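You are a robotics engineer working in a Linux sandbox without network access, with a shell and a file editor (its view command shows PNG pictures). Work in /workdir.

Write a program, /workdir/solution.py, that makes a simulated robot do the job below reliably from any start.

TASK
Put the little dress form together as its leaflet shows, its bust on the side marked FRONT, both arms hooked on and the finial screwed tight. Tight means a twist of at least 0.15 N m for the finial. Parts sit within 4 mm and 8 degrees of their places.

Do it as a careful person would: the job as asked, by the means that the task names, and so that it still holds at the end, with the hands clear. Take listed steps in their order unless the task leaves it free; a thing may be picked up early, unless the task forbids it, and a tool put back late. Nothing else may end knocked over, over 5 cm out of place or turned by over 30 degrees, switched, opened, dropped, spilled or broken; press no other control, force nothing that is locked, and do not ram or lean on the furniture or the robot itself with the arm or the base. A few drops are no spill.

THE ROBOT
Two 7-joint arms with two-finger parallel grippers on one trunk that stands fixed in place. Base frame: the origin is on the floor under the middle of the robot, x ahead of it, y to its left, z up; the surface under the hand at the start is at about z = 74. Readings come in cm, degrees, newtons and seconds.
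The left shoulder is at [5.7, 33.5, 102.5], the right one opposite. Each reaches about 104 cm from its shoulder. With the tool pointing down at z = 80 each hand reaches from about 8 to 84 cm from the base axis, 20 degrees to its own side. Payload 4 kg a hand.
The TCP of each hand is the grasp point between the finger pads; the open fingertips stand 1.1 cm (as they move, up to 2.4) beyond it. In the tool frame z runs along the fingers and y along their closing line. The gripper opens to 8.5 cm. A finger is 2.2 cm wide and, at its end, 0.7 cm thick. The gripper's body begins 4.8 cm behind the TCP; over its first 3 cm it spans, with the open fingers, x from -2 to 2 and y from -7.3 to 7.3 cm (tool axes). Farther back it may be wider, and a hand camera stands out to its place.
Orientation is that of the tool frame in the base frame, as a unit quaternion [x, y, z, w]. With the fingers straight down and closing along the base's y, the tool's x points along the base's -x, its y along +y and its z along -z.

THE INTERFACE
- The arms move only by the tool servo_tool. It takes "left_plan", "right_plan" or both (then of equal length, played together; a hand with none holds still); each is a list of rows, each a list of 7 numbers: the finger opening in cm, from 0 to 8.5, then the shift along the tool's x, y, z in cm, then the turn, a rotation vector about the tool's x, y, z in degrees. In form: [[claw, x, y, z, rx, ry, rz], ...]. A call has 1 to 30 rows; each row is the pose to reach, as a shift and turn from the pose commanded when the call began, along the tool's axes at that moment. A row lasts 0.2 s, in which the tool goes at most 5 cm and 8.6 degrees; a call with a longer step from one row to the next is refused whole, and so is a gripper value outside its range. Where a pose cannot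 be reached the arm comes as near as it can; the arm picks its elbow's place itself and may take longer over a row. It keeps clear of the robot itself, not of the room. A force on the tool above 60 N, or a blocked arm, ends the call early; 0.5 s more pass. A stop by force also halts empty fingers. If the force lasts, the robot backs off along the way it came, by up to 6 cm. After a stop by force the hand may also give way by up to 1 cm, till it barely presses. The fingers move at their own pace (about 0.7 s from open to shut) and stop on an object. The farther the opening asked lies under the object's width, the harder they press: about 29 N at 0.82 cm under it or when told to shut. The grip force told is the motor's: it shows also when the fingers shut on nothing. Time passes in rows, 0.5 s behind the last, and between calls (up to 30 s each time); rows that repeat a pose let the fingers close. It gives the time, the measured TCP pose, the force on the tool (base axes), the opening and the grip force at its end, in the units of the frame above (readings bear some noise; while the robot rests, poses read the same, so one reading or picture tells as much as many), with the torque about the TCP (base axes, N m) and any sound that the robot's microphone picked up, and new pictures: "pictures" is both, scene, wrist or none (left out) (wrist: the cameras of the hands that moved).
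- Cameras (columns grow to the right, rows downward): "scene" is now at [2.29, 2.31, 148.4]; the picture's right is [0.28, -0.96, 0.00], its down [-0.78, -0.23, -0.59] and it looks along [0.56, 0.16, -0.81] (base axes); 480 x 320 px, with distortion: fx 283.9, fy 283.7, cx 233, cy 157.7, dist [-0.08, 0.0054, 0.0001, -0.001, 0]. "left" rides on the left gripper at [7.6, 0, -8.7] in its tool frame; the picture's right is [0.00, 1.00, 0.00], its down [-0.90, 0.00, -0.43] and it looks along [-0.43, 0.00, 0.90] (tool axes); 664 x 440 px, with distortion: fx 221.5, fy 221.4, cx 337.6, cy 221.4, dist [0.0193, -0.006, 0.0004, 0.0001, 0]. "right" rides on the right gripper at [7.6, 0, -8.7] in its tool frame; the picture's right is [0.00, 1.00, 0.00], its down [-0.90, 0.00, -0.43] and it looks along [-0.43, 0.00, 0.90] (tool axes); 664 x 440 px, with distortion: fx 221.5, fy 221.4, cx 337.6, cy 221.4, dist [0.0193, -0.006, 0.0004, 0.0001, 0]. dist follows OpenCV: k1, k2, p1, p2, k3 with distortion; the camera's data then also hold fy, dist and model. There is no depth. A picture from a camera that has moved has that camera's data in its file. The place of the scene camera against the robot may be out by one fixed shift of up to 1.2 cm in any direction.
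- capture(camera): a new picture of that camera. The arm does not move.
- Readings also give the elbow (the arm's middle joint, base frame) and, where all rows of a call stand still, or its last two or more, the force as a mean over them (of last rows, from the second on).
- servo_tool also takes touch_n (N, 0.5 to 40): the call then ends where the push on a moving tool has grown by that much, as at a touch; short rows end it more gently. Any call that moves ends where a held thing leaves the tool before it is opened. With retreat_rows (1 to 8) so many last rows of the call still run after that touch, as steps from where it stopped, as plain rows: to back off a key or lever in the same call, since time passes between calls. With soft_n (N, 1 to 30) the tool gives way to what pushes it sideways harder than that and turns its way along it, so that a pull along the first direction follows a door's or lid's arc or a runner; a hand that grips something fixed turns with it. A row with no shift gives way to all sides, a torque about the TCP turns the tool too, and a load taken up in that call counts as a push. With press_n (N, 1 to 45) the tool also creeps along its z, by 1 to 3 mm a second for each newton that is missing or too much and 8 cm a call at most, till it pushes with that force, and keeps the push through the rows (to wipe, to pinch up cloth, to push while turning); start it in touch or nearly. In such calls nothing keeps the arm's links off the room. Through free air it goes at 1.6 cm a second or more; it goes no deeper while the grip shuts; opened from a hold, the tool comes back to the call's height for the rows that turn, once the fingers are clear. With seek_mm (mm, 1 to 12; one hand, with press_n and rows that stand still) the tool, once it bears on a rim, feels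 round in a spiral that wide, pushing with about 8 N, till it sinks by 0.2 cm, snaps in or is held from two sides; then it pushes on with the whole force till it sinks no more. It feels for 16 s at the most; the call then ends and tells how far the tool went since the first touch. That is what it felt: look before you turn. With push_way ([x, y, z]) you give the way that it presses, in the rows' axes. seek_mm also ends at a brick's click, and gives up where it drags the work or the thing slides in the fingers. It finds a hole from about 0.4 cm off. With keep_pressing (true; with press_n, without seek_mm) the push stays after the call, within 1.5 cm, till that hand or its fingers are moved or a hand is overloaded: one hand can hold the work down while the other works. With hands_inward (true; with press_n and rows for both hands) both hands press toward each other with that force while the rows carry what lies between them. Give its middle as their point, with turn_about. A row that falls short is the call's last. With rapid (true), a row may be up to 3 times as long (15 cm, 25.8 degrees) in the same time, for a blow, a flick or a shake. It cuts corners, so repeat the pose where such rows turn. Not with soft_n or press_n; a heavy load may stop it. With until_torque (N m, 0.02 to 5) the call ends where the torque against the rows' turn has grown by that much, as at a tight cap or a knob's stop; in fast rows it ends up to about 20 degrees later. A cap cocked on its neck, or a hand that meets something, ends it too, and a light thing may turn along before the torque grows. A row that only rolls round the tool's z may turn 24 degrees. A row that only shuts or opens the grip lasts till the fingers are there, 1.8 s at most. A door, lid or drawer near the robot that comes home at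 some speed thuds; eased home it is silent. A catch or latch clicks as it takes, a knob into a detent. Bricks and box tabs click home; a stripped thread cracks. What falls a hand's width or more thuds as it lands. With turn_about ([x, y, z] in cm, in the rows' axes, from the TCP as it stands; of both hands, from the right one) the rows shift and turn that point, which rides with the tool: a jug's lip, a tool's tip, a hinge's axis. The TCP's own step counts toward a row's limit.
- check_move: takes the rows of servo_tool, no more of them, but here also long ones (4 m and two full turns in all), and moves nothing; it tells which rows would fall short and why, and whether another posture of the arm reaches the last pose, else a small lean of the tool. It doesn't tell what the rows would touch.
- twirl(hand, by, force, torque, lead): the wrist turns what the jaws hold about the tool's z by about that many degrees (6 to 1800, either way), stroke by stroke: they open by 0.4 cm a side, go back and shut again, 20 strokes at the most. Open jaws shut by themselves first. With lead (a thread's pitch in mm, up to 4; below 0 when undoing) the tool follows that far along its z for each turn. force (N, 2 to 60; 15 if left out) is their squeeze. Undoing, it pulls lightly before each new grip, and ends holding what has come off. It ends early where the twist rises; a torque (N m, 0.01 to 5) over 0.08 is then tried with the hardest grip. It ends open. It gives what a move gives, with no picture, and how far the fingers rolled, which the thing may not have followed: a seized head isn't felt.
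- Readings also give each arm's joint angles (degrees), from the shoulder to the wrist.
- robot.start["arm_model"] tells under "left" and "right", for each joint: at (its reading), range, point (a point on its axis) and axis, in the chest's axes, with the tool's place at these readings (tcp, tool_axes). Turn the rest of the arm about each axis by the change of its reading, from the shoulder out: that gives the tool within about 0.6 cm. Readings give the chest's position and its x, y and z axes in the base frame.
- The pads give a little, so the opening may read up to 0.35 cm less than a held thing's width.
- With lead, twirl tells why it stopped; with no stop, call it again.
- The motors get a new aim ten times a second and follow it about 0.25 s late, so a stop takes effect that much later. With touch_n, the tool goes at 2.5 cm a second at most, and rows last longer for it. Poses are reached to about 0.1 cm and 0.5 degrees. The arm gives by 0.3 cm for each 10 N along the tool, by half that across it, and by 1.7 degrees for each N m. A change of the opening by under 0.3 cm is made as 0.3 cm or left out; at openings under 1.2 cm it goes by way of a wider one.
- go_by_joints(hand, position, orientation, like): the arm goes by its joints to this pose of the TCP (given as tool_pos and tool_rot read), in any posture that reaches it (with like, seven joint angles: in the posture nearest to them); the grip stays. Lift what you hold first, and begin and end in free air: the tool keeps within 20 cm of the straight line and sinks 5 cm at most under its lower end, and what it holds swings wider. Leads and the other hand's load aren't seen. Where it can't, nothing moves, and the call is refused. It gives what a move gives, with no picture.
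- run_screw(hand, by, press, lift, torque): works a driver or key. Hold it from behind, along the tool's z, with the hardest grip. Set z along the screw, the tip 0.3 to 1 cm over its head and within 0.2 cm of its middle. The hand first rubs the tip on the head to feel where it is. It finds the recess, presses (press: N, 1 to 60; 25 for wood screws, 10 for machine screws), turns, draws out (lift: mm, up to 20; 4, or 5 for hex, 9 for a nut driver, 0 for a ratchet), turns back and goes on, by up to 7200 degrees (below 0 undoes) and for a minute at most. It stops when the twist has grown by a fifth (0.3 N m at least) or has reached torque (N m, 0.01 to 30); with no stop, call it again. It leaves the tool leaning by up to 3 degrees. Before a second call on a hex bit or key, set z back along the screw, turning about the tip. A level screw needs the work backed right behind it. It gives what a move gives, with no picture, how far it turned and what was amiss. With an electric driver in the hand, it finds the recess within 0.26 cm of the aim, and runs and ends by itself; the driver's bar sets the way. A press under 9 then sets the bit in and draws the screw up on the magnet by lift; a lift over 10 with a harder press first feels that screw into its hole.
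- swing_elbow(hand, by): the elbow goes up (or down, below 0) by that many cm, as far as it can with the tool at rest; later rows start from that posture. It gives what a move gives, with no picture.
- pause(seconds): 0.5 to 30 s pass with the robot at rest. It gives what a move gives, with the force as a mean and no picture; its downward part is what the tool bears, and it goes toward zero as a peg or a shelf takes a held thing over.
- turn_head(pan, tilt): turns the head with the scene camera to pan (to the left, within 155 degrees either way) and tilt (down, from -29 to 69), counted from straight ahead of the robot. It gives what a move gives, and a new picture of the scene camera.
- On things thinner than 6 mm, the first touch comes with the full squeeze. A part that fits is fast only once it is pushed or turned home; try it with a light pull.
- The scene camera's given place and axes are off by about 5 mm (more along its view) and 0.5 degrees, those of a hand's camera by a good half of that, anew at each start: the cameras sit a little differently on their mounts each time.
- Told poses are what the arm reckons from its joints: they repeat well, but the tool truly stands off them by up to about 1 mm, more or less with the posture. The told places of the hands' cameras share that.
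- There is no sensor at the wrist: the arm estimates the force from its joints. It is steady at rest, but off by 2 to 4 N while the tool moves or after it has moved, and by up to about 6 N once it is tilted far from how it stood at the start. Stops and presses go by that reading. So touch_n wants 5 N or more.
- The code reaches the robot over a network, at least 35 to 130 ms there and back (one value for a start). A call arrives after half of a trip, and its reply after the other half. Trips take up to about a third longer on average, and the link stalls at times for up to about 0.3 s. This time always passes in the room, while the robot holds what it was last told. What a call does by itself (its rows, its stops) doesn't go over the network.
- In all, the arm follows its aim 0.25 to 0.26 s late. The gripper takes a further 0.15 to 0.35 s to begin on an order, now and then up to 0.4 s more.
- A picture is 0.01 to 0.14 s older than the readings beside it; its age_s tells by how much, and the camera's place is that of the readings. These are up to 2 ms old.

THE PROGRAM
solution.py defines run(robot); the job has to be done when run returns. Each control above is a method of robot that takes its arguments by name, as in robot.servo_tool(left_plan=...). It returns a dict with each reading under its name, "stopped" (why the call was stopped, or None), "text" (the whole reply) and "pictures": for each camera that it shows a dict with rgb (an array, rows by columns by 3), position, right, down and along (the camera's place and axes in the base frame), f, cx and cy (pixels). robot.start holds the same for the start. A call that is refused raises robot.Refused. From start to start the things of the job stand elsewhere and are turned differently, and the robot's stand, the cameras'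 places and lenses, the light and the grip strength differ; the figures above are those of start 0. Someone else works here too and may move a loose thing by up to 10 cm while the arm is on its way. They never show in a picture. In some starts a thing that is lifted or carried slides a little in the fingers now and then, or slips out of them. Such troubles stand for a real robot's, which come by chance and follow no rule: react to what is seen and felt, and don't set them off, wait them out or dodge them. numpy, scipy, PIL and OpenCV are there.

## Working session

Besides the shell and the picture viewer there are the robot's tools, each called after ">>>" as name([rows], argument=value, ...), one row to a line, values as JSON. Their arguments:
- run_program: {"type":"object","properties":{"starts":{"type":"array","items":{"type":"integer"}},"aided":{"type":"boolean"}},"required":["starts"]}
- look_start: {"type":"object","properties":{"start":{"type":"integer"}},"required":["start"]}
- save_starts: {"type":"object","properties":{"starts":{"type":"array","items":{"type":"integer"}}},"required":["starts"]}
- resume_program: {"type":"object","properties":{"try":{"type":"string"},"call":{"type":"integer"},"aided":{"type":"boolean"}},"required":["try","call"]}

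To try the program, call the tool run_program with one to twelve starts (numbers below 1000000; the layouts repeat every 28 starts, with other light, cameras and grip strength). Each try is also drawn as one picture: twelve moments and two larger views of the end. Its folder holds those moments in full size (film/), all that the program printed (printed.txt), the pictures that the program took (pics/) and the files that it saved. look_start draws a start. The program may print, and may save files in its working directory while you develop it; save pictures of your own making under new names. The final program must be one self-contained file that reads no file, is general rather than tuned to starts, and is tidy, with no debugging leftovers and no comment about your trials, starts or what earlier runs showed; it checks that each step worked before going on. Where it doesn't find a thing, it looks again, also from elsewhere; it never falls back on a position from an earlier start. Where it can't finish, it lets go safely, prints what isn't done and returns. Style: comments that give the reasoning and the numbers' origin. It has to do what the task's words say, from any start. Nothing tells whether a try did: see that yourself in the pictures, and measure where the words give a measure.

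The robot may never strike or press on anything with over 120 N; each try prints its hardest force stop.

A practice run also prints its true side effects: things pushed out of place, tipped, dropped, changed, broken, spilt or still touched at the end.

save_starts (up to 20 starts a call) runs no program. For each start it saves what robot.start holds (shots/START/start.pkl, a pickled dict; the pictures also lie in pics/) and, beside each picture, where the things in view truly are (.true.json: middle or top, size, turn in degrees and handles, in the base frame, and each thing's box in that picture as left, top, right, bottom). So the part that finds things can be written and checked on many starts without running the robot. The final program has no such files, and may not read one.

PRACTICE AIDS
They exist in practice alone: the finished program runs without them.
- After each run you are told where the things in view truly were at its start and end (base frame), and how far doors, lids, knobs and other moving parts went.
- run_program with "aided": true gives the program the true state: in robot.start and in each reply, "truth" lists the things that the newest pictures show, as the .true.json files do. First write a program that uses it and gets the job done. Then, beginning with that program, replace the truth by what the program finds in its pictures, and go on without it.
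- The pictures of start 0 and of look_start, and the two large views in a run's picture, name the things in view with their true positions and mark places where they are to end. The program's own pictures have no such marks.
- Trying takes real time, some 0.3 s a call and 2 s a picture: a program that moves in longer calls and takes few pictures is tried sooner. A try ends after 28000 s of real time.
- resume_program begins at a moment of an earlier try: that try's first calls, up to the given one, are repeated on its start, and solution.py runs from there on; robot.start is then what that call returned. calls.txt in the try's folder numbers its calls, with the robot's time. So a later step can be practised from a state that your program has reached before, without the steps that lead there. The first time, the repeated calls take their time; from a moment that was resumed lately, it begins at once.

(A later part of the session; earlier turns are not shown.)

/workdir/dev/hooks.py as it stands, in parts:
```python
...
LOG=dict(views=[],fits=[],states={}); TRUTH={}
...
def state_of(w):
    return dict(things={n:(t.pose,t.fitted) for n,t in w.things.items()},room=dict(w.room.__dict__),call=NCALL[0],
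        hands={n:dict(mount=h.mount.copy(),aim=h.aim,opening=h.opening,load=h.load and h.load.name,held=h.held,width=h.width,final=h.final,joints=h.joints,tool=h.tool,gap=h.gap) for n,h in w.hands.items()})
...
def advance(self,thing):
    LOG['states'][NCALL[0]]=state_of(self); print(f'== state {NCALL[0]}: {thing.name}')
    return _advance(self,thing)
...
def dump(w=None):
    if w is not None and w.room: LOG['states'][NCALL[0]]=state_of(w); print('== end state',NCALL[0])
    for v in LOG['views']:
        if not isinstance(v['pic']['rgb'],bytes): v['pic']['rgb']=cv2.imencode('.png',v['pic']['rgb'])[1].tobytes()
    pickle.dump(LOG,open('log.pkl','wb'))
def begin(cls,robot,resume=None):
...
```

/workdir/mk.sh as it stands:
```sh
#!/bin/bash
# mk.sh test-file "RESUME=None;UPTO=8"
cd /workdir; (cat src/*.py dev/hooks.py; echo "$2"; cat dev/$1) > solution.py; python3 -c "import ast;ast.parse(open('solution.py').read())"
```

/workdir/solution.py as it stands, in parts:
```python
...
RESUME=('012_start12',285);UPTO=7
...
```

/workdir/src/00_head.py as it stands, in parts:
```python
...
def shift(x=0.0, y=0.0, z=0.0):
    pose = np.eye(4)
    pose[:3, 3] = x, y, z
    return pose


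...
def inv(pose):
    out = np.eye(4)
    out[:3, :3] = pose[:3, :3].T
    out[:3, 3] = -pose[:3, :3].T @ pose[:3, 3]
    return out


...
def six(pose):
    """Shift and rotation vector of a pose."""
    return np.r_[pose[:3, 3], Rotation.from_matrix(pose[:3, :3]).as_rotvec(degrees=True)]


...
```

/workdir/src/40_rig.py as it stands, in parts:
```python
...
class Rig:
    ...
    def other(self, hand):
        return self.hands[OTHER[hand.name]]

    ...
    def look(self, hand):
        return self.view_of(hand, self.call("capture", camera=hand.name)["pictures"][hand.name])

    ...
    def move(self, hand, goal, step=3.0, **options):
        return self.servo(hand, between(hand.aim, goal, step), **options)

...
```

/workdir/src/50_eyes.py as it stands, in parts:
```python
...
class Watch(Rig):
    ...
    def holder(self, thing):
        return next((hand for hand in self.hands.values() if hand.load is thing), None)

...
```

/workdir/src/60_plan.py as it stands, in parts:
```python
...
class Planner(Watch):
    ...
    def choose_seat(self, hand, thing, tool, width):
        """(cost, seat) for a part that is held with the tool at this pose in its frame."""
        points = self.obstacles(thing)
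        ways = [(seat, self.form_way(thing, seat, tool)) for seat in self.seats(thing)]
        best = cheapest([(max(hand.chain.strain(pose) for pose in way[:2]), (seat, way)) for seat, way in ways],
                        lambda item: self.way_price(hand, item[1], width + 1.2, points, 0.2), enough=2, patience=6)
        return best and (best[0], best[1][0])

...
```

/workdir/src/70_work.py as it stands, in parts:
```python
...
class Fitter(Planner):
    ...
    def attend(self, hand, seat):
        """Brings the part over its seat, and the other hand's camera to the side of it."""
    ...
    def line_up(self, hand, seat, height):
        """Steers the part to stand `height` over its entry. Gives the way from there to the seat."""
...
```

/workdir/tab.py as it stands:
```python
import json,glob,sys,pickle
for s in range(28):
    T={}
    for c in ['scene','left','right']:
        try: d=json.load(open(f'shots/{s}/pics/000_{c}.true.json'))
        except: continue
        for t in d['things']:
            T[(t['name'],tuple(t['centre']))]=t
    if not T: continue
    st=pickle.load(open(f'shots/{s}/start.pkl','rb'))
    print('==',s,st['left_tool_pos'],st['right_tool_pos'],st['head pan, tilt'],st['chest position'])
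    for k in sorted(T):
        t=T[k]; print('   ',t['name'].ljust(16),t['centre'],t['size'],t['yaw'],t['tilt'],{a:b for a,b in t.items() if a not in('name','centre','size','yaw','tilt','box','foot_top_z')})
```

View /workdir/start0/pics/000_scene.png

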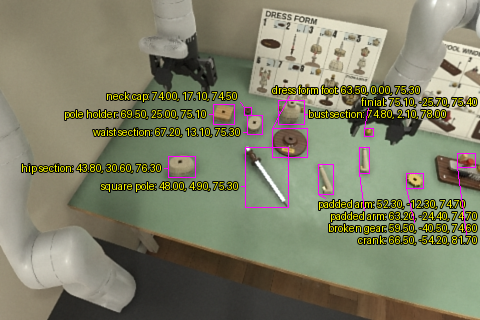

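```bash
cd /workdir; python3 tab.py; ls runs/013_start12; grep -v "in hand\|form foot" runs/013_start12/printed.txt | cut -c1-220
```

```text
== 0 [47.56, 26.24, 104.6] [51.17, -18.38, 98.6] [16.3, 54.1] [-0.01, -0.0, 102.48]
    broken gear      [59.5, -40.5, 74.6] [4.9, 5.0, 1.2] -90.0 0 {}
    bust section     [74.8, 2.1, 78.0] [8.9, 5.6, 8.0] 100.0 0 {}
    crank            [66.5, -54.2, 81.7] [4.9, 2.2, 3.8] -90.0 0 {}
    dress form foot  [63.5, 0.0, 75.3] [11.6, 11.6, 2.6] -90.0 0 {}
    finial           [75.1, -25.7, 75.4] [2.5, 2.5, 2.9] -146.0 0 {}
    hip section      [43.8, 30.6, 76.3] [8.2, 5.4, 4.6] -64.0 0 {}
    neck cap         [74.0, 17.1, 74.5] [2.9, 2.9, 1.0] -73.0 0 {}
    padded arm       [52.3, -12.3, 74.7] [2.9, 1.8, 10.3] -65.0 88 {}
    padded arm       [63.2, -24.4, 74.7] [2.9, 1.8, 10.3] -85.0 88 {}
    pole holder      [69.5, 25.0, 75.1] [6.0, 6.0, 2.2] -90.0 0 {}
    square pole      [48.0, 4.9, 75.3] [3.6, 3.6, 23.2] -44.0 95 {}
    waist section    [67.2, 13.1, 75.3] [6.4, 4.5, 2.6] 179.0 0 {}
== 1 [48.31, 24.73, 102.1] [52.02, -15.91, 103.8] [19.5, 46.8] [0.0, -0.02, 102.48]
    broken gear      [59.5, -40.5, 74.6] [4.9, 5.0, 1.2] -90.0 0 {}
    bust section     [72.5, -14.0, 78.0] [8.9, 5.6, 8.0] 97.0 0 {}
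    dress form foot  [63.5, 0.0, 75.3] [11.6, 11.6, 2.6] -90.0 0 {}
    finial           [66.6, -26.6, 75.4] [2.5, 2.5, 2.9] -173.0 0 {}
    hip section      [40.7, 13.4, 76.3] [8.2, 5.4, 4.6] -117.0 0 {}
    neck cap         [52.0, 7.3, 74.5] [2.9, 2.9, 1.0] 171.0 0 {}
    padded arm       [45.0, -16.7, 74.7] [2.9, 1.8, 10.3] -89.0 88 {}
    padded arm       [50.2, -10.5, 74.7] [2.9, 1.8, 10.3] -93.0 88 {}
    pole holder      [67.4, 24.2, 75.1] [6.0, 6.0, 2.2] -122.0 0 {}
    square pole      [63.4, 26.2, 75.3] [3.6, 3.6, 23.2] 158.0 95 {}
    waist section    [52.1, 15.9, 75.3] [6.4, 4.5, 2.6] -20.0 0 {}
== 2 [51.03, 18.53, 100.94] [42.93, -16.49, 106.9] [-4.8, 47.6] [0.01, 0.01, 102.48]
    bust section     [77.5, -28.0, 78.0] [8.9, 5.6, 8.0] 119.0 0 {}
    dress form foot  [68.5, -10.0, 75.3] [11.6, 11.6, 2.6] -90.0 0 {}
    finial           [63.8, -37.5, 75.4] [2.5, 2.5, 2.9] -81.0 0 {}
    hip section      [57.5, 8.9, 76.3] [8.2, 5.4, 4.6] 75.0 0 {}
    neck cap         [59.1, -4.4, 74.5] [2.9, 2.9, 1.0] 158.0 0 {}
    padded arm       [58.8, -22.4, 74.7] [2.9, 1.8, 10.3] -90.0 88 {}
    padded arm       [65.1, -31.7, 74.7] [2.9, 1.8, 10.3] -102.0 88 {}
    pole holder      [74.5, 15.0, 75.1] [6.0, 6.0, 2.2] -90.0 0 {}
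    square pole      [71.7, 5.7, 75.3] [3.6, 3.6, 23.2] -112.0 95 {}
    waist section    [68.0, 26.2, 75.3] [6.4, 4.5, 2.6] -54.0 0 {}
== 3 [45.27, 30.07, 106.15] [44.81, -10.39, 106.36] [2.7, 51.1] [-0.0, -0.01, 102.48]
    broken gear      [59.5, -35.5, 74.6] [4.9, 5.0, 1.2] -90.0 0 {}
    bust section     [75.9, -28.1, 78.0] [8.9, 5.6, 8.0] -66.0 0 {}
    dress form foot  [63.5, 5.0, 75.3] [11.6, 11.6, 2.6] -90.0 0 {}
    finial           [71.9, -14.6, 75.4] [2.5, 2.5, 2.9] -154.0 0 {}
    hip section      [74.1, 10.8, 76.3] [8.2, 5.4, 4.6] -92.0 0 {}
    neck cap         [72.8, -7.0, 74.5] [2.9, 2.9, 1.0] 91.0 0 {}
    padded arm       [52.6, -9.0, 74.7] [2.9, 1.8, 10.3] -87.0 88 {}
    padded arm       [55.6, -18.4, 74.7] [2.9, 1.8, 10.3] -89.0 88 {}
    pole holder      [69.5, 30.0, 75.1] [6.0, 6.0, 2.2] -90.0 0 {}
    square pole      [60.6, 28.5, 75.3] [3.6, 3.6, 23.2] 1.0 95 {}
    waist section    [48.9, 14.6, 75.3] [6.4, 4.5, 2.6] 175.0 0 {}
== 4 [49.6, 22.13, 105.66] [50.59, -19.79, 103.66] [-1.3, 49.6] [-0.0, -0.0, 102.49]
    broken gear      [64.5, -45.5, 74.6] [4.9, 5.0, 1.2] -90.0 0 {}
    bust section     [60.5, -34.9, 78.0] [8.9, 5.6, 8.0] -153.0 0 {}
    dress form foot  [68.5, -5.0, 75.3] [11.6, 11.6, 2.6] -90.0 0 {}
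    finial           [78.1, -25.1, 75.4] [2.5, 2.5, 2.9] -45.0 0 {}
    hip section      [81.1, 9.3, 76.3] [8.2, 5.4, 4.6] -46.0 0 {}
    neck cap         [56.9, -6.3, 74.5] [2.9, 2.9, 1.0] 17.0 0 {}
    padded arm       [54.6, -15.5, 74.7] [2.9, 1.8, 10.3] -112.0 88 {}
    padded arm       [68.0, -18.8, 74.7] [2.9, 1.8, 10.3] -59.0 88 {}
    pole holder      [74.5, 20.0, 75.1] [6.0, 6.0, 2.2] -90.0 0 {}
    square pole      [57.3, 16.8, 75.3] [3.6, 3.6, 23.2] 80.0 95 {}
    waist section    [57.8, 4.0, 75.3] [6.4, 4.5, 2.6] -81.0 0 {}
== 5 [44.9, 30.67, 104.33] [45.31, -7.89, 106.04] [7.8, 51.8] [0.0, -0.02, 102.48]
    bust section     [74.8, -19.9, 78.0] [8.9, 5.6, 8.0] -125.0 0 {}
    dress form foot  [63.5, 0.0, 75.3] [11.6, 11.6, 2.6] -90.0 0 {}
    finial           [65.4, -19.8, 75.4] [2.5, 2.5, 2.9] 174.0 0 {}
    hip section      [58.7, 15.6, 76.3] [8.2, 5.4, 4.6] -93.0 0 {}
    neck cap         [41.3, 19.0, 74.5] [2.9, 2.9, 1.0] 46.0 0 {}
    padded arm       [47.9, 0.0, 74.7] [2.9, 1.8, 10.3] -92.0 88 {}
    padded arm       [61.1, -11.2, 74.7] [2.9, 1.8, 10.3] -81.0 88 {}
    pole holder      [69.5, 25.0, 75.1] [6.0, 6.0, 2.2] -90.0 0 {}
    square pole      [67.7, 37.6, 75.3] [3.6, 3.6, 23.2] 140.0 95 {}
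    waist section    [82.2, 29.5, 75.3] [6.4, 4.5, 2.6] 47.0 0 {}
== 6 [42.1, 18.49, 106.49] [49.96, -21.2, 102.21] [-4.3, 52.5] [0.01, 0.0, 102.49]
    broken gear      [59.5, -50.5, 74.6] [4.9, 5.0, 1.2] -90.0 0 {}
    bust section     [76.0, -9.8, 78.0] [8.9, 5.6, 8.0] 25.0 0 {}
    dress form foot  [63.5, -10.0, 75.3] [11.6, 11.6, 2.6] -90.0 0 {}
    finial           [69.6, -25.5, 75.4] [2.5, 2.5, 2.9] -153.0 0 {}
    hip section      [45.0, 12.6, 76.3] [8.2, 5.4, 4.6] 172.0 0 {}
    neck cap         [53.4, 3.3, 74.5] [2.9, 2.9, 1.0] -53.0 0 {}
    padded arm       [49.8, -20.6, 74.7] [2.9, 1.8, 10.3] -70.0 88 {}
    padded arm       [66.5, -34.0, 74.7] [2.9, 1.8, 10.3] -127.0 88 {}
    pole holder      [69.5, 15.0, 75.1] [6.0, 6.0, 2.2] -90.0 0 {}
    square pole      [72.7, 25.3, 75.3] [3.6, 3.6, 23.2] 53.0 95 {}
    waist section    [46.4, -11.9, 75.3] [6.4, 4.5, 2.6] -48.0 0 {}
== 7 [43.83, 13.8, 106.54] [49.99, -21.27, 102.99] [-2.5, 56.7] [0.0, -0.01, 102.49]
    broken gear      [59.5, -50.5, 74.6] [4.9, 5.0, 1.2] -90.0 0 {}
    bust section     [73.0, -34.3, 78.0] [8.9, 5.6, 8.0] 105.0 0 {}
    dress form foot  [63.5, -10.0, 75.3] [11.6, 11.6, 2.6] -90.0 0 {}
    finial           [63.5, -40.5, 75.4] [2.5, 2.5, 2.9] -25.0 0 {}
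    hip section      [50.2, 21.4, 76.3] [8.2, 5.4, 4.6] 155.0 0 {}
    neck cap         [63.3, 0.5, 74.5] [2.9, 2.9, 1.0] -144.0 0 {}
    padded arm       [52.1, -31.5, 74.7] [2.9, 1.8, 10.3] -95.0 88 {}
    padded arm       [68.3, -21.9, 74.7] [2.9, 1.8, 10.3] -61.0 88 {}
    pole holder      [69.5, 15.0, 75.1] [6.0, 6.0, 2.2] -90.0 0 {}
    square pole      [36.7, 3.4, 75.3] [3.6, 3.6, 23.2] -36.0 95 {}
    waist section    [60.4, 10.2, 75.3] [6.4, 4.5, 2.6] -40.0 0 {}
== 8 [49.42, 22.67, 99.18] [50.57, -19.89, 98.56] [1.4, 47.8] [0.02, -0.01, 102.48]
    broken gear      [59.5, -45.5, 74.6] [4.9, 5.0, 1.2] -90.0 0 {}
    bust section     [75.2, -6.1, 78.0] [8.9, 5.6, 8.0] 107.0 0 {}
    dress form foot  [63.5, -5.0, 75.3] [11.6, 11.6, 2.6] -90.0 0 {}
    finial           [65.8, -19.7, 75.4] [2.5, 2.5, 2.9] 101.0 0 {}
    hip section      [50.5, 14.8, 76.3] [8.2, 5.4, 4.6] 159.0 0 {}
    neck cap         [64.3, 29.2, 74.5] [2.9, 2.9, 1.0] 31.0 0 {}
    padded arm       [48.4, -23.9, 74.7] [2.9, 1.8, 10.3] -98.0 88 {}
    padded arm       [57.2, -18.1, 74.7] [2.9, 1.8, 10.3] -87.0 88 {}
    pole holder      [69.5, 20.0, 75.1] [6.0, 6.0, 2.2] -90.0 0 {}
    square pole      [77.5, 22.0, 75.3] [3.6, 3.6, 23.2] -178.0 95 {}
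    waist section    [46.3, -12.6, 75.3] [6.4, 4.5, 2.6] 133.0 0 {}
== 9 [50.46, 20.11, 104.12] [51.04, -18.47, 98.15] [-1.4, 43.7] [0.01, -0.01, 102.49]
    broken gear      [64.5, -50.5, 74.6] [4.9, 5.0, 1.2] -90.0 0 {}
    bust section     [76.8, -21.7, 78.0] [8.9, 5.6, 8.0] 3.0 0 {}
    dress form foot  [68.5, -10.0, 75.3] [11.6, 11.6, 2.6] -90.0 0 {}
    finial           [63.5, -36.4, 75.4] [2.5, 2.5, 2.9] 40.0 0 {}
    hip section      [74.9, 4.1, 76.3] [8.2, 5.4, 4.6] 145.0 0 {}
    neck cap         [54.7, 7.9, 74.5] [2.9, 2.9, 1.0] -159.0 0 {}
    padded arm       [49.3, -21.5, 74.7] [2.9, 1.8, 10.3] -70.0 88 {}
    padded arm       [51.3, -11.4, 74.7] [2.9, 1.8, 10.3] -121.0 88 {}
    pole holder      [74.5, 15.0, 75.1] [6.0, 6.0, 2.2] -90.0 0 {}
    square pole      [73.4, 21.4, 75.3] [3.6, 3.6, 23.2] -51.0 95 {}
    waist section    [63.7, 3.3, 75.3] [6.4, 4.5, 2.6] 30.0 0 {}
== 10 [47.7, 26.0, 107.97] [43.07, -16.1, 108.44] [-13.0, 51.3] [-0.01, -0.0, 102.48]
    bust section     [51.5, -37.7, 78.0] [8.9, 5.6, 8.0] -177.0 0 {}
    dress form foot  [63.5, -10.0, 75.3] [11.6, 11.6, 2.6] -90.0 0 {}
    finial           [71.5, -32.6, 75.4] [2.5, 2.5, 2.9] 150.0 0 {}
    hip section      [45.3, -13.2, 76.3] [8.2, 5.4, 4.6] -135.0 0 {}
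    neck cap         [64.2, 24.2, 74.5] [2.9, 2.9, 1.0] -21.0 0 {}
    padded arm       [48.4, -22.9, 74.7] [2.9, 1.8, 10.3] -79.0 88 {}
    padded arm       [61.4, -23.9, 74.7] [2.9, 1.8, 10.3] -84.0 88 {}
    pole holder      [69.5, 15.0, 75.1] [6.0, 6.0, 2.2] -90.0 0 {}
    square pole      [61.8, 3.5, 75.3] [3.6, 3.6, 23.2] -92.0 95 {}
    waist section    [53.3, 17.8, 75.3] [6.4, 4.5, 2.6] -18.0 0 {}
== 11 [43.54, 14.72, 108.04] [43.75, -14.25, 105.82] [-5.7, 50.6] [0.01, 0.01, 102.45]
    bust section     [56.5, -7.0, 78.0] [8.9, 5.6, 8.0] -111.0 0 {}
    dress form foot  [68.5, -10.0, 75.3] [11.6, 11.6, 2.6] -90.0 0 {}
    finial           [77.2, -29.0, 75.4] [2.5, 2.5, 2.9] -152.0 0 {}
    hip section      [54.6, 18.4, 76.3] [8.2, 5.4, 4.6] -93.0 0 {}
    neck cap         [73.5, 21.8, 74.5] [2.9, 2.9, 1.0] -35.0 0 {}
    padded arm       [54.5, -18.1, 74.7] [2.9, 1.8, 10.3] -62.0 88 {}
    padded arm       [63.0, -30.1, 74.7] [2.9, 1.8, 10.3] -93.0 88 {}
    square pole      [75.0, 2.8, 75.7] [3.6, 3.6, 23.2] -44.0 91 {}
    waist section    [56.7, 6.1, 75.3] [6.4, 4.5, 2.6] -67.0 0 {}
== 12 [50.4, 20.25, 104.55] [52.08, -15.51, 98.99] [1.1, 54.7] [0.0, -0.01, 102.48]
    broken gear      [59.5, -40.5, 74.6] [4.9, 5.0, 1.2] -90.0 0 {}
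    bust section     [47.8, -1.1, 78.0] [8.9, 5.6, 8.0] 110.0 0 {}
    crank            [66.5, -54.2, 81.7] [4.9, 2.2, 3.8] -90.0 0 {}
    dress form foot  [63.5, 0.0, 75.3] [11.6, 11.6, 2.6] -90.0 0 {}
    finial           [65.0, -28.1, 75.4] [2.5, 2.5, 2.9] 154.0 0 {}
    hip section      [76.0, 12.6, 76.3] [8.2, 5.4, 4.6] -81.0 0 {}
    neck cap         [60.9, 13.8, 74.5] [2.9, 2.9, 1.0] -131.0 0 {}
    padded arm       [51.0, -12.4, 74.7] [2.9, 1.8, 10.3] -66.0 88 {}
    padded arm       [66.1, -15.6, 74.7] [2.9, 1.8, 10.3] -84.0 88 {}
    pole holder      [69.5, 25.0, 75.1] [6.0, 6.0, 2.2] -90.0 0 {}
    square pole      [43.4, 15.4, 75.3] [3.6, 3.6, 23.2] -52.0 95 {}
    waist section    [74.6, -0.9, 75.3] [6.4, 4.5, 2.6] -77.0 0 {}
== 13 [43.4, 15.04, 107.41] [46.62, -27.97, 101.61] [-9.2, 53.7] [0.01, 0.0, 102.48]
    broken gear      [64.5, -50.5, 74.6] [4.9, 5.0, 1.2] -90.0 0 {}
    bust section     [76.6, -24.0, 78.0] [8.9, 5.6, 8.0] -112.0 0 {}
    dress form foot  [68.5, -10.0, 75.3] [11.6, 11.6, 2.6] -90.0 0 {}
    finial           [71.8, -33.6, 75.4] [2.5, 2.5, 2.9] -90.0 0 {}
    hip section      [79.0, 2.5, 76.3] [8.2, 5.4, 4.6] -55.0 0 {}
    neck cap         [57.7, -14.0, 74.5] [2.9, 2.9, 1.0] -160.0 0 {}
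    padded arm       [61.8, -34.6, 74.7] [2.9, 1.8, 10.3] -61.0 88 {}
    padded arm       [65.6, -24.7, 74.7] [2.9, 1.8, 10.3] -90.0 88 {}
    pole holder      [74.5, 15.0, 75.1] [6.0, 6.0, 2.2] -90.0 0 {}
    square pole      [47.7, 13.3, 75.3] [3.6, 3.6, 23.2] 77.0 95 {}
    waist section    [63.7, 5.7, 75.3] [6.4, 4.5, 2.6] 81.0 0 {}
== 14 [42.3, 17.86, 106.47] [48.27, -25.07, 106.43] [-13.5, 51.2] [0.01, 0.01, 102.49]
    broken gear      [59.5, -50.5, 74.6] [4.9, 5.0, 1.2] -90.0 0 {}
    bust section     [55.5, -39.2, 78.0] [8.9, 5.6, 8.0] -24.0 0 {}
    dress form foot  [63.5, -10.0, 75.3] [11.6, 11.6, 2.6] -90.0 0 {}
    finial           [70.4, -28.4, 75.4] [2.5, 2.5, 2.9] 171.0 0 {}
    hip section      [51.5, -12.9, 76.3] [8.2, 5.4, 4.6] -90.0 0 {}
    neck cap         [72.8, -2.9, 74.5] [2.9, 2.9, 1.0] -167.0 0 {}
    padded arm       [48.1, -27.9, 74.7] [2.9, 1.8, 10.3] -128.0 88 {}
    padded arm       [64.9, -21.5, 74.7] [2.9, 1.8, 10.3] -121.0 88 {}
    pole holder      [69.5, 15.0, 75.1] [6.0, 6.0, 2.2] -90.0 0 {}
    square pole      [70.8, 3.3, 75.7] [3.6, 3.6, 23.2] -40.0 91 {}
    waist section    [53.2, 6.8, 75.3] [6.4, 4.5, 2.6] -70.0 0 {}
== 15 [43.34, 15.33, 107.73] [53.22, -33.24, 99.02] [-9.4, 52.2] [-0.01, -0.01, 102.49]
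    bridge plate     [66.5, -69.1, 77.6] [16.2, 3.2, 0.9] -90.0 0 {}
    broken gear      [59.5, -50.5, 74.6] [4.9, 5.0, 1.2] -90.0 0 {}
    bust section     [70.2, 2.5, 78.0] [8.9, 5.6, 8.0] 59.0 0 {}
    crank            [66.5, -64.2, 81.7] [4.9, 2.2, 3.8] -90.0 0 {}
    dress form foot  [63.5, -10.0, 75.3] [11.6, 11.6, 2.6] -90.0 0 {}
    drive gear       [66.5, -65.5, 78.3] [5.4, 5.4, 5.0] -90.0 0 {}
    finial           [71.4, -31.3, 75.4] [2.5, 2.5, 2.9] -174.0 0 {}
    hip section      [76.4, -18.4, 76.3] [8.2, 5.4, 4.6] 148.0 0 {}
    neck cap         [57.6, 8.8, 74.5] [2.9, 2.9, 1.0] 7.0 0 {}
    padded arm       [49.7, -21.7, 74.7] [2.9, 1.8, 10.3] -98.0 88 {}
    padded arm       [62.9, -32.2, 74.7] [2.9, 1.8, 10.3] -116.0 88 {}
    pole holder      [69.5, 15.0, 75.1] [6.0, 6.0, 2.2] -90.0 0 {}
    square pole      [52.6, 9.3, 75.3] [3.6, 3.6, 23.2] -33.0 95 {}
    thumb nut        [66.5, -70.3, 78.7] [2.4, 2.4, 1.4] -90.0 0 {}
    waist section    [48.3, -13.0, 75.3] [6.4, 4.5, 2.6] -110.0 0 {}
== 16 [50.87, 36.63, 103.72] [51.42, -17.58, 102.6] [-2.5, 49.7] [-0.02, 0.01, 102.49]
    broken gear      [64.5, -40.5, 74.6] [4.9, 5.0, 1.2] -90.0 0 {}
    bust section     [79.4, -18.7, 78.0] [8.9, 5.6, 8.0] 66.0 0 {}
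    dress form foot  [68.5, 0.0, 75.3] [11.6, 11.6, 2.6] -90.0 0 {}
    finial           [63.0, -30.3, 75.4] [2.5, 2.5, 2.9] -161.0 0 {}
    hip section      [52.2, 3.7, 76.3] [8.2, 5.4, 4.6] 148.0 0 {}
    neck cap         [56.6, 13.3, 74.5] [2.9, 2.9, 1.0] 175.0 0 {}
    padded arm       [52.2, -4.8, 74.7] [2.9, 1.8, 10.3] -84.0 88 {}
    padded arm       [55.6, -21.8, 74.7] [2.9, 1.8, 10.3] -97.0 88 {}
    pole holder      [74.5, 25.0, 75.1] [6.0, 6.0, 2.2] -90.0 0 {}
    square pole      [71.1, 9.2, 75.3] [3.6, 3.6, 23.2] -77.0 95 {}
    waist section    [64.2, 24.7, 75.3] [6.4, 4.5, 2.6] -125.0 0 {}
== 17 [48.9, 23.7, 102.77] [50.22, -20.73, 104.51] [1.1, 52.0] [0.0, 0.02, 102.48]
    broken gear      [59.5, -50.5, 74.6] [4.9, 5.0, 1.2] -90.0 0 {}
    bust section     [75.7, -12.9, 78.0] [8.9, 5.6, 8.0] 170.0 0 {}
    dress form foot  [63.5, -10.0, 75.3] [11.6, 11.6, 2.6] -90.0 0 {}
    finial           [72.3, -29.0, 75.4] [2.5, 2.5, 2.9] 62.0 0 {}
    hip section      [47.0, -5.7, 76.3] [8.2, 5.4, 4.6] 1.0 0 {}
    neck cap         [50.3, 13.2, 74.5] [2.9, 2.9, 1.0] 46.0 0 {}
    padded arm       [52.5, -30.4, 74.7] [2.9, 1.8, 10.3] -81.0 88 {}
    padded arm       [55.6, -20.6, 74.7] [2.9, 1.8, 10.3] -82.0 88 {}
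    pole holder      [74.2, 12.8, 75.1] [6.0, 6.0, 2.2] -89.0 0 {}
    square pole      [68.3, 11.8, 75.4] [3.6, 3.6, 23.2] 12.0 94 {}
< truncated lines 217-233 >
...8.0] 118.0 0 {}
    crank            [66.5, -54.2, 81.7] [4.9, 2.2, 3.8] -90.0 0 {}
    dress form foot  [63.5, 0.0, 75.3] [11.6, 11.6, 2.6] -90.0 0 {}
    drive gear       [66.5, -55.5, 78.3] [5.4, 5.4, 5.0] -90.0 0 {}
    finial           [64.0, -29.9, 75.4] [2.5, 2.5, 2.9] -172.0 0 {}
    hip section      [66.7, 35.5, 76.3] [8.2, 5.4, 4.6] -103.0 0 {}
    neck cap         [44.9, 1.8, 74.5] [2.9, 2.9, 1.0] -107.0 0 {}
    padded arm       [58.2, -11.9, 74.7] [2.9, 1.8, 10.3] -64.0 88 {}
    padded arm       [60.4, -24.1, 74.7] [2.9, 1.8, 10.3] -80.0 88 {}
    pole holder      [69.5, 25.0, 75.1] [6.0, 6.0, 2.2] -90.0 0 {}
    square pole      [74.6, -6.1, 75.3] [3.6, 3.6, 23.2] 162.0 95 {}
    thumb nut        [66.5, -60.3, 78.7] [2.4, 2.4, 1.4] -90.0 0 {}
    waist section    [75.7, 12.6, 75.3] [6.4, 4.5, 2.6] 43.0 0 {}
== 20 [52.55, 13.91, 99.97] [48.31, -24.81, 100.85] [-20.2, 52.7] [-0.01, 0.0, 102.48]
    broken gear      [59.5, -50.5, 74.6] [4.9, 5.0, 1.2] -90.0 0 {}
    bust section     [70.5, -21.1, 78.0] [8.9, 5.6, 8.0] 8.0 0 {}
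    dress form foot  [63.5, -10.0, 75.3] [11.6, 11.6, 2.6] -90.0 0 {}
    finial           [63.6, -37.8, 75.4] [2.5, 2.5, 2.9] -170.0 0 {}
    hip section      [50.5, -11.6, 76.3] [8.2, 5.4, 4.6] 79.0 0 {}
    neck cap         [53.0, 9.3, 74.5] [2.9, 2.9, 1.0] 88.0 0 {}
    padded arm       [49.9, -19.9, 74.7] [2.9, 1.8, 10.3] -91.0 88 {}
    padded arm       [58.3, -26.6, 74.7] [2.9, 1.8, 10.3] -75.0 88 {}
    pole holder      [69.5, 15.0, 75.1] [6.0, 6.0, 2.2] -90.0 0 {}
    square pole      [78.1, -1.3, 75.3] [3.6, 3.6, 23.2] 25.0 95 {}
    waist section    [63.6, 0.0, 75.3] [6.4, 4.5, 2.6] 1.0 0 {}
== 21 [41.3, 20.13, 107.69] [48.67, -24.19, 102.0] [-19.0, 46.2] [0.01, 0.03, 102.49]
    broken gear      [64.5, -50.5, 74.6] [4.9, 5.0, 1.2] -90.0 0 {}
    bust section     [78.9, -37.8, 78.0] [8.9, 5.6, 8.0] -10.0 0 {}
    dress form foot  [68.5, -10.0, 75.3] [11.6, 11.6, 2.6] -90.0 0 {}
    finial           [60.7, -40.8, 75.4] [2.5, 2.5, 2.9] 62.0 0 {}
    hip section      [76.7, -24.2, 76.3] [8.2, 5.4, 4.6] -121.0 0 {}
    neck cap         [76.9, 3.4, 74.5] [2.9, 2.9, 1.0] -4.0 0 {}
    padded arm       [52.2, -16.8, 74.7] [2.9, 1.8, 10.3] -64.0 88 {}
    padded arm       [58.3, -31.8, 74.7] [2.9, 1.8, 10.3] -91.0 88 {}
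    square pole      [65.2, 26.5, 75.3] [3.6, 3.6, 23.2] -112.0 95 {}
    waist section    [52.8, -1.4, 75.3] [6.4, 4.5, 2.6] -131.0 0 {}
== 22 [50.42, 20.16, 103.83] [47.81, -25.78, 106.44] [-7.0, 52.7] [-0.0, -0.0, 102.48]
    broken gear      [59.5, -50.5, 74.6] [4.9, 5.0, 1.2] -90.0 0 {}
    bust section     [71.9, -26.8, 78.0] [8.9, 5.6, 8.0] -169.0 0 {}
    dress form foot  [63.5, -10.0, 75.3] [11.6, 11.6, 2.6] -90.0 0 {}
    finial           [53.6, -37.6, 75.4] [2.5, 2.5, 2.9] -160.0 0 {}
    hip section      [71.4, 3.6, 76.3] [8.2, 5.4, 4.6] -144.0 0 {}
    neck cap         [73.5, -12.9, 74.5] [2.9, 2.9, 1.0] -150.0 0 {}
    padded arm       [55.9, -30.8, 74.7] [2.9, 1.8, 10.3] -74.0 88 {}
    padded arm       [58.2, -22.6, 74.7] [2.9, 1.8, 10.3] -113.0 88 {}
    pole holder      [69.5, 15.0, 75.1] [6.0, 6.0, 2.2] -90.0 0 {}
    square pole      [51.7, 5.0, 75.3] [3.6, 3.6, 23.2] 107.0 95 {}
    waist section    [55.8, 21.5, 75.3] [6.4, 4.5, 2.6] -106.0 0 {}
== 23 [49.66, 22.28, 103.98] [50.62, -19.9, 102.79] [1.1, 50.3] [-0.01, -0.01, 102.47]
    broken gear      [64.5, -40.5, 74.6] [4.9, 5.0, 1.2] -90.0 0 {}
    bust section     [81.5, -26.2, 78.0] [8.9, 5.6, 8.0] 146.0 0 {}
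    dress form foot  [68.5, 0.0, 75.3] [11.6, 11.6, 2.6] -90.0 0 {}
    finial           [69.9, -29.3, 75.4] [2.5, 2.5, 2.9] -110.0 0 {}
    hip section      [54.4, 32.2, 76.3] [8.2, 5.4, 4.6] 28.0 0 {}
    neck cap         [66.5, 18.1, 74.5] [2.9, 2.9, 1.0] -86.0 0 {}
    padded arm       [53.4, -9.2, 74.7] [2.9, 1.8, 10.3] -80.0 88 {}
    padded arm       [60.2, -16.6, 74.7] [2.9, 1.8, 10.3] -110.0 88 {}
    pole holder      [74.5, 25.0, 75.1] [6.0, 6.0, 2.2] -90.0 0 {}
    square pole      [53.4, 6.8, 75.3] [3.6, 3.6, 23.2] -4.0 95 {}
    waist section    [75.7, 11.4, 75.3] [6.4, 4.5, 2.6] 19.0 0 {}
== 24 [52.7, 13.32, 101.14] [41.28, -20.23, 108.7] [0.7, 55.1] [-0.0, -0.01, 102.48]
    bust section     [70.1, -23.6, 78.0] [8.9, 5.6, 8.0] -61.0 0 {}
    dress form foot  [63.5, -10.0, 75.3] [11.6, 11.6, 2.6] -90.0 0 {}
    finial           [74.5, -36.7, 75.4] [2.5, 2.5, 2.9] -69.0 0 {}
    hip section      [43.2, -3.3, 76.3] [8.2, 5.4, 4.6] 176.0 0 {}
    neck cap         [64.5, 7.0, 74.5] [2.9, 2.9, 1.0] -40.0 0 {}
    padded arm       [52.1, -20.9, 74.7] [2.9, 1.8, 10.3] -75.0 88 {}
    padded arm       [56.6, -32.3, 74.7] [2.9, 1.8, 10.3] -121.0 88 {}
    pole holder      [69.5, 15.0, 75.1] [6.0, 6.0, 2.2] -90.0 0 {}
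    square pole      [50.1, 12.0, 75.3] [3.6, 3.6, 23.2] -110.0 95 {}
    waist section    [46.5, -11.6, 75.3] [6.4, 4.5, 2.6] 105.0 0 {}
== 25 [48.47, 24.58, 105.16] [50.61, -19.75, 98.99] [3.7, 53.6] [0.01, 0.01, 102.48]
    broken gear      [59.5, -45.5, 74.6] [4.9, 5.0, 1.2] -90.0 0 {}
    bust section     [70.3, -17.9, 78.0] [8.9, 5.6, 8.0] 9.0 0 {}
    dress form foot  [63.5, -5.0, 75.3] [11.6, 11.6, 2.6] -90.0 0 {}
    finial           [67.6, -31.1, 75.4] [2.5, 2.5, 2.9] 145.0 0 {}
    hip section      [47.4, -5.1, 76.3] [8.2, 5.4, 4.6] 37.0 0 {}
    neck cap         [73.2, 11.6, 74.5] [2.9, 2.9, 1.0] -103.0 0 {}
    padded arm       [53.7, -27.2, 74.7] [2.9, 1.8, 10.3] -117.0 88 {}
    padded arm       [58.6, -18.1, 74.7] [2.9, 1.8, 10.3] -70.0 88 {}
    pole holder      [69.5, 20.0, 75.1] [6.0, 6.0, 2.2] -90.0 0 {}
    square pole      [60.7, 12.6, 75.3] [3.6, 3.6, 23.2] -156.0 95 {}
    waist section    [76.9, -0.3, 75.3] [6.4, 4.5, 2.6] -105.0 0 {}
== 26 [50.14, 20.91, 104.34] [41.07, -20.74, 107.92] [-13.0, 51.0] [-0.01, -0.0, 102.46]
    bust section     [70.7, -45.3, 78.0] [8.9, 5.6, 8.0] -42.0 0 {}
    dress form foot  [63.5, -10.0, 75.3] [11.6, 11.6, 2.6] -90.0 0 {}
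    finial           [73.4, -33.3, 75.4] [2.5, 2.5, 2.9] 159.0 0 {}
    hip section      [47.8, 1.6, 76.3] [8.2, 5.4, 4.6] -158.0 0 {}
    neck cap         [54.0, 14.5, 74.5] [2.9, 2.9, 1.0] -163.0 0 {}
    padded arm       [46.6, -14.4, 74.7] [2.9, 1.8, 10.3] -95.0 88 {}
    padded arm       [58.1, -25.0, 74.7] [2.9, 1.8, 10.3] -114.0 88 {}
    pole holder      [69.5, 15.0, 75.1] [6.0, 6.0, 2.2] -90.0 0 {}
    square pole      [68.2, 2.2, 75.3] [3.6, 3.6, 23.2] -136.0 95 {}
    waist section    [73.6, 6.1, 75.3] [6.4, 4.5, 2.6] -84.0 0 {}
== 27 [48.59, 24.41, 104.48] [41.17, -20.48, 108.01] [0.6, 48.8] [-0.02, -0.0, 102.48]
    bust section     [77.3, -23.1, 78.0] [8.9, 5.6, 8.0] 52.0 0 {}
    dress form foot  [68.5, -10.0, 75.3] [11.6, 11.6, 2.6] -90.0 0 {}
    finial           [69.0, -39.9, 75.4] [2.5, 2.5, 2.9] -142.0 0 {}
    hip section      [54.8, -12.9, 76.3] [8.2, 5.4, 4.6] -178.0 0 {}
    neck cap         [69.3, 4.1, 74.5] [2.9, 2.9, 1.0] -21.0 0 {}
    padded arm       [55.9, -30.1, 74.7] [2.9, 1.8, 10.3] -113.0 88 {}
    padded arm       [62.6, -21.9, 74.7] [2.9, 1.8, 10.3] -86.0 88 {}
    pole holder      [74.5, 15.0, 75.1] [6.0, 6.0, 2.2] -90.0 0 {}
    square pole      [74.7, 25.5, 75.3] [3.6, 3.6, 23.2] -115.0 95 {}
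    waist section    [61.4, 6.8, 75.3] [6.4, 4.5, 2.6] -159.0 0 {}
calls.txt
film
film.png
log.pkl
pics
printed.txt
solution.py
== state 285: bust
[285 t=0 cpu=1] insert left Seat(pole 0)
[285 t=0 cpu=1] go_to left <[ 62.9  -0.2 110.2] head 16 tilt 28 cam down>
[289 t=686 cpu=4] go_to right <[ 63.7 -11.2  97.3] head 90 tilt 78 cam up>
  [294|v1] host pole: sup 0.71/105 ch [-0.06 -0.02 -0.    0.04 -0.12  0.3 ] [63.51  0.02 86.41] tilt 0.1 yaw -179.8 | err [0.01 0.02 0.01] true yaw 90.0 tilt 0
  [294|v1] load bust: sup 0.64/396 ch [ 0.06  0.01  0.26 -1.28  0.22 -1.87] [ 63.34   0.01 104.25] tilt 0.2 yaw -177.8 | err [-0.06  0.01  0.05] true yaw -88.0 tilt 0
  [294] miss bust: [-0.08  0.02 -1.44] [1.44 1.98]
  [297|v3] host pole: sup 0.66/92 ch [-0.02 -0.01 -0.    0.03 -0.06  0.21] [63.54  0.03 86.41] tilt 0.2 yaw -179.6 | err [0.04 0.03 0.01] true yaw 90.0 tilt 0
  [297|v3] load bust: sup 0.68/392 ch [ 0.   -0.02  0.01 -0.06  0.06 -0.1 ] [ 63.24   0.03 102.83] tilt 0.4 yaw -179.7 | err [-0.06  0.03  0.03] true yaw -90.0 tilt 0
  [297] miss bust: [ 0.03  0.06 -0.02] [0.07 0.38]
  [300|v5] host pole: sup 0.68/91 ch [-0.01 -0.   -0.   -0.   -0.01  0.14] [63.54  0.05 86.4 ] tilt 0.2 yaw -179.5 | err [0.04 0.05 0.  ] true yaw 90.0 tilt 0
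  [300|v5] load bust: sup 0.66/388 ch [ 0.   -0.   -0.    0.04 -0.07  0.03] [ 63.3    0.08 102.79] tilt 0.3 yaw -179.8 | err [-0.    0.08 -0.01] true yaw -90.0 tilt 0
  [300] miss bust: [ 0.01 -0.01  0.01] [0.02 0.5 ]
  [303] lowered bust: -0.02 [ 1.7 -0.5  7.4]
  [304] pressed bust: 98.16 [ 0.8 -0.1 12.7]
  [309|v7] host bust: sup 0.80/257 ch [ 0.02  0.02 -0.02 -0.02  0.04  0.23] [63.28  0.04 92.19] tilt 0.1 yaw -179.6 | err [-0.02  0.04 -0.01] true yaw -90.0 tilt 0
== state 309: arm 1
[309 t=731 cpu=10] pick arm 1 right G(w1.55 c0.0 False)
[310 t=734 cpu=10] go_to right <[ 67.  -15.8  81.7] head -100 tilt 7 cam down>
[310 t=734 cpu=10] park left
  [317|v8] recheck arm 1: sup 0.90/133 ch [ 0.   -0.01  0.07 -0.16 -0.12  0.02] [ 66.11 -15.57  74.84] tilt 88.1 yaw -101.7 | err [0.01 0.03 0.14] true yaw -84.0 tilt 88
== state 323: arm 1
[323 t=762 cpu=12] hand_over right <[49.  0. 85.] head 90 tilt 40 cam down> G(w1.8 c0.0 True)
[323 t=762 cpu=12] go_to right <[49.  0. 85.] head 90 tilt 40 cam down>
[327 t=775 cpu=13] go_to left <[53.9  8.8 90.1] head -102 tilt 51 cam down>
[341 t=797 cpu=14] park right
== state 342: arm 1
[342 t=802 cpu=15] insert left Seat(bust 180)
[342 t=802 cpu=15] go_to left <[63.5  7.  98.2] head -90 tilt 50 cam up>
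[345 t=811 cpu=16] go_to right <[56.   3.8 91.4] head 0 tilt 78 cam up>
  [351|v15] host bust: sup 0.76/292 ch [ 0.01 -0.01  0.   -0.03 -0.03  0.08] [63.25 -0.   92.19] tilt 0.1 yaw -179.7 | err [-0.05 -0.   -0.01] true yaw -90.0 tilt 0
  [351|v15] load arm 1: sup 0.85/156 ch [-0.13 -0.02 -0.03 -0.47 -0.28 -0.64] [63.45  5.03 93.35] tilt 1.0 yaw 0.6 | err [ 0.05  0.03 -0.05] true yaw 84.0 tilt 1
  [351] miss arm 1: [-0.02 -0.17 -1.59] [1.6  1.04]
  [354|v17] host bust: sup 0.71/305 ch [ 0.01 -0.01  0.   -0.03 -0.    0.06] [63.21 -0.01 92.19] tilt 0.1 yaw -179.9 | err [-0.09 -0.01 -0.01] true yaw -90.0 tilt 0
  [354|v17] load arm 1: sup 0.90/140 ch [-0.04 -0.01  0.01 -0.09  0.11  0.03] [63.48  4.83 91.77] tilt 0.4 yaw 0.1 | err [-0.02  0.03 -0.03] true yaw 84.0 tilt 0
  [354] miss arm 1: [-0.01 -0.01 -0.02] [0.02 0.37]
  [355] lowered arm 1: -0.1 [1.  1.3 8.9]
  [356] pressed arm 1: 94.22 [ 1.   3.5 17. ]
  [361|v19] host arm 1: sup 0.89/109 ch [ 0.01 -0.01  0.   -0.13 -0.05 -0.29] [63.55  4.79 89.58] tilt 0.2 yaw -0.8 | err [-0.05 -0.01  0.08] true yaw 84.0 tilt 1
== state 361: arm 2
[361 t=842 cpu=21] pick arm 2 left G(w1.55 c0.0 False)
[362 t=846 cpu=21] go_to left <[ 51.9 -12.5  81.7] head -88 tilt 6 cam down>
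[362 t=846 cpu=21] park right
  [371|v20] recheck arm 2: sup 0.91/125 ch [ 0.01 -0.06  0.02 -0.08  0.    0.1 ] [ 51.   -12.4   74.78] tilt 87.7 yaw -87.9 | err [-0.    0.    0.08] true yaw -66.0 tilt 88
== state 377: arm 2
[377 t=887 cpu=27] hand_over left <[49.  0. 85.] head -90 tilt 40 cam down> G(w1.8 c0.0 True)
[377 t=887 cpu=27] go_to left <[49.  0. 85.] head -90 tilt 40 cam down>
[380 t=898 cpu=30] go_to right <[47.8 -9.7 90.7] head 103 tilt 51 cam up>
[394 t=918 cpu=31] park left
== state 395: arm 2
[395 t=922 cpu=31] insert right Seat(bust 0)
[395 t=922 cpu=31] go_to right <[63.4 -7.  98.3] head 89 tilt 50 cam up>
[400 t=941 cpu=32] go_to left <[55.2 -1.7 95. ] head -15 tilt 50 cam down>
  [405|v27] host bust: sup 0.81/208 ch [ 0.01  0.01 -0.    0.    0.01  0.43] [63.27 -0.03 92.18] tilt 0.1 yaw 179.3 | err [-0.03 -0.03 -0.02] true yaw -91.0 tilt 1
  [405|v27] load arm 2: sup 0.86/138 ch [-0.01 -0.02 -0.07  0.22 -0.48  0.24] [63.32 -4.96 93.45] tilt 0.6 yaw 179.4 | err [ 0.02 -0.06 -0.05] true yaw -90.0 tilt 1
  [405] miss arm 2: [ 0.12  0.06 -1.68] [1.68 0.64]
  [408|v29] host bust: sup 0.83/216 ch [ 0.01  0.    0.   -0.    0.   -0.06] [63.27 -0.02 92.19] tilt 0.1 yaw 179.1 | err [-0.03 -0.02 -0.01] true yaw -91.0 tilt 1
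  [408|v29] load arm 2: sup 0.87/124 ch [-0.03  0.01  0.    0.06 -0.07  0.09] [63.53 -4.89 91.83] tilt 0.1 yaw 179.3 | err [ 0.03 -0.09 -0.07] true yaw -90.0 tilt 0
  [408] miss arm 2: [-0.08  0.03 -0.06] [0.11 0.24]
  [411|v31] host bust: sup 0.82/216 ch [ 0.01  0.    0.   -0.    0.01 -0.13] [63.29 -0.01 92.19] tilt 0.1 yaw 179.1 | err [-0.01 -0.01 -0.01] true yaw -91.0 tilt 1
  [411|v31] load arm 2: sup 0.89/123 ch [-0.   -0.    0.01  0.12 -0.07  0.12] [63.44 -4.8  91.73] tilt 0.2 yaw 179.4 | err [ 0.04 -0.1  -0.07] true yaw -90.0 tilt 0
  [411] miss arm 2: [ 0.02 -0.06  0.05] [0.07 0.38]
  [412] lowered arm 2: -0.11 [0.9 2.9 8.5]
  [413] pressed arm 2: 94.18 [ 0.   0.7 14.2]
  [418|v33] host arm 2: sup 0.84/99 ch [ 0.01 -0.03 -0.01 -0.09 -0.   -0.12] [63.63 -4.82 89.58] tilt 0.1 yaw -179.5 | err [ 0.13 -0.12  0.08] true yaw -90.0 tilt 1
== state 418: cap
[418 t=972 cpu=38] pick cap right G(w2.8 c0.0 True)
[419 t=976 cpu=38] go_to right <[60.8 13.9 81.7] head 0 tilt 15 cam down>
[419 t=976 cpu=38] park left
  [427|v34] recheck cap: sup 0.90/59 ch [ 0.11 -0.08  0.    0.   -0.   -0.  ] [60.99 13.79 74.47] tilt 0.0 yaw -0.0 | err [ 0.09 -0.01 -0.03] true yaw -131.0 tilt 0
== state 433: cap
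[433 t=1011 cpu=45] insert right Seat(pole -150)
[433 t=1011 cpu=45] go_to right <[ 63.6   0.  103.1] head 29 tilt 15 cam down>
[437 t=1023 cpu=49] go_to left <[57.6  6.1 99.2] head -45 tilt 50 cam down>
  [443|v37] host pole: sup 0.59/34 ch [-0.01  0.02 -0.   -0.06 -0.05 -0.01] [63.7   0.01 86.36] tilt 0.1 yaw 179.6 | err [ 0.2   0.01 -0.04] true yaw 90.0 tilt 0
  [443|v37] load cap: sup 0.85/94 ch [ 0.07  0.01 -0.09  0.07  0.45 -0.02] [ 63.55  -0.02 101.01] tilt 0.4 yaw 29.9 | err [ 0.05 -0.02  0.01] true yaw -101.0 tilt 0
  [443] miss cap: [ 0.16  0.05 -1.75] [1.76 0.45]
  [446|v39] host pole: sup 0.71/31 ch [ 0.03  0.01  0.   -0.04  0.09  0.  ] [63.65 -0.02 86.37] tilt 0.1 yaw 179.6 | err [ 0.15 -0.02 -0.03] true yaw 90.0 tilt 0
  [446|v39] load cap: sup 0.86/90 ch [-0.02  0.    0.   -0.15  0.17  0.02] [63.72  0.   99.3 ] tilt 0.7 yaw 29.9 | err [ 0.02  0.   -0.  ] true yaw -101.0 tilt 0
  [446] miss cap: [-0.08 -0.   -0.03] [0.09 0.78]
  [449|v41] host pole: sup 0.71/31 ch [ 0.02  0.01  0.   -0.03  0.06  0.01] [63.66 -0.04 86.37] tilt 0.1 yaw 179.6 | err [ 0.16 -0.04 -0.03] true yaw 90.0 tilt 0
  [449|v41] load cap: sup 0.85/89 ch [ 0.   -0.    0.   -0.05  0.04 -0.01] [63.66  0.02 99.26] tilt 0.3 yaw 29.5 | err [0.06 0.02 0.06] true yaw -102.0 tilt 1
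  [449] miss cap: [-0.03 -0.06  0.01] [0.07 0.35]
  [451] lowered cap: 0.04 [0.4 2.8 5.7]
  [452] pressed cap: 98.82 [ 0.4  2.2 13.5]
  [457|v43] host cap: sup 0.86/77 ch [ 0.04 -0.    0.01 -0.    0.01  0.  ] [63.64 -0.01 96.73] tilt 0.1 yaw 29.0 | err [ 0.04 -0.01  0.03] true yaw -103.0 tilt 0
== end state 457
```

```bash
cd /workdir; cat > dev/t_fin.py <<'EOF'
def run(robot):
    w=None
    try:
        w=begin(Fitter,robot,RESUME)
        f=w.things['finial']
        for k in range(4):
            if w.holder(f): break
            try: w.advance(f)
            except (Slipped,Moved) as e: print('TROUBLE',e)
        hand=w.holder(f); print('gap',hand.gap,'held',six(inv(hand.held)))
        cost,seat=w.choose_seat(hand,f,inv(hand.held),hand.width)
        w.attend(hand,seat)
        way=w.line_up(hand,seat,0.5)
        LOG['states'][NCALL[0]]=state_of(w); print('== state',NCALL[0],way,six(seat.offset))
        top=hand.tool[2,3]
        for k in range(12):
            s=w.move(hand,shift(z=-0.1)@hand.aim,0.05)
            print(k,round(hand.tool[2,3]-top,3),round(hand.aim[2,3]-top,3),hand.force,hand.torque,s)
            if hand.force[2]>8: break
        v=[w.look(hand),w.look(w.other(hand))]
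        print(TRUTH['finial'],w.last.keys())
    except Exception: traceback.print_exc(file=__import__('sys').stdout)
    finally: dump(w)
EOF
./mk.sh t_fin.py "RESUME=('013_start12',457)"
```

```text
(no output)
```

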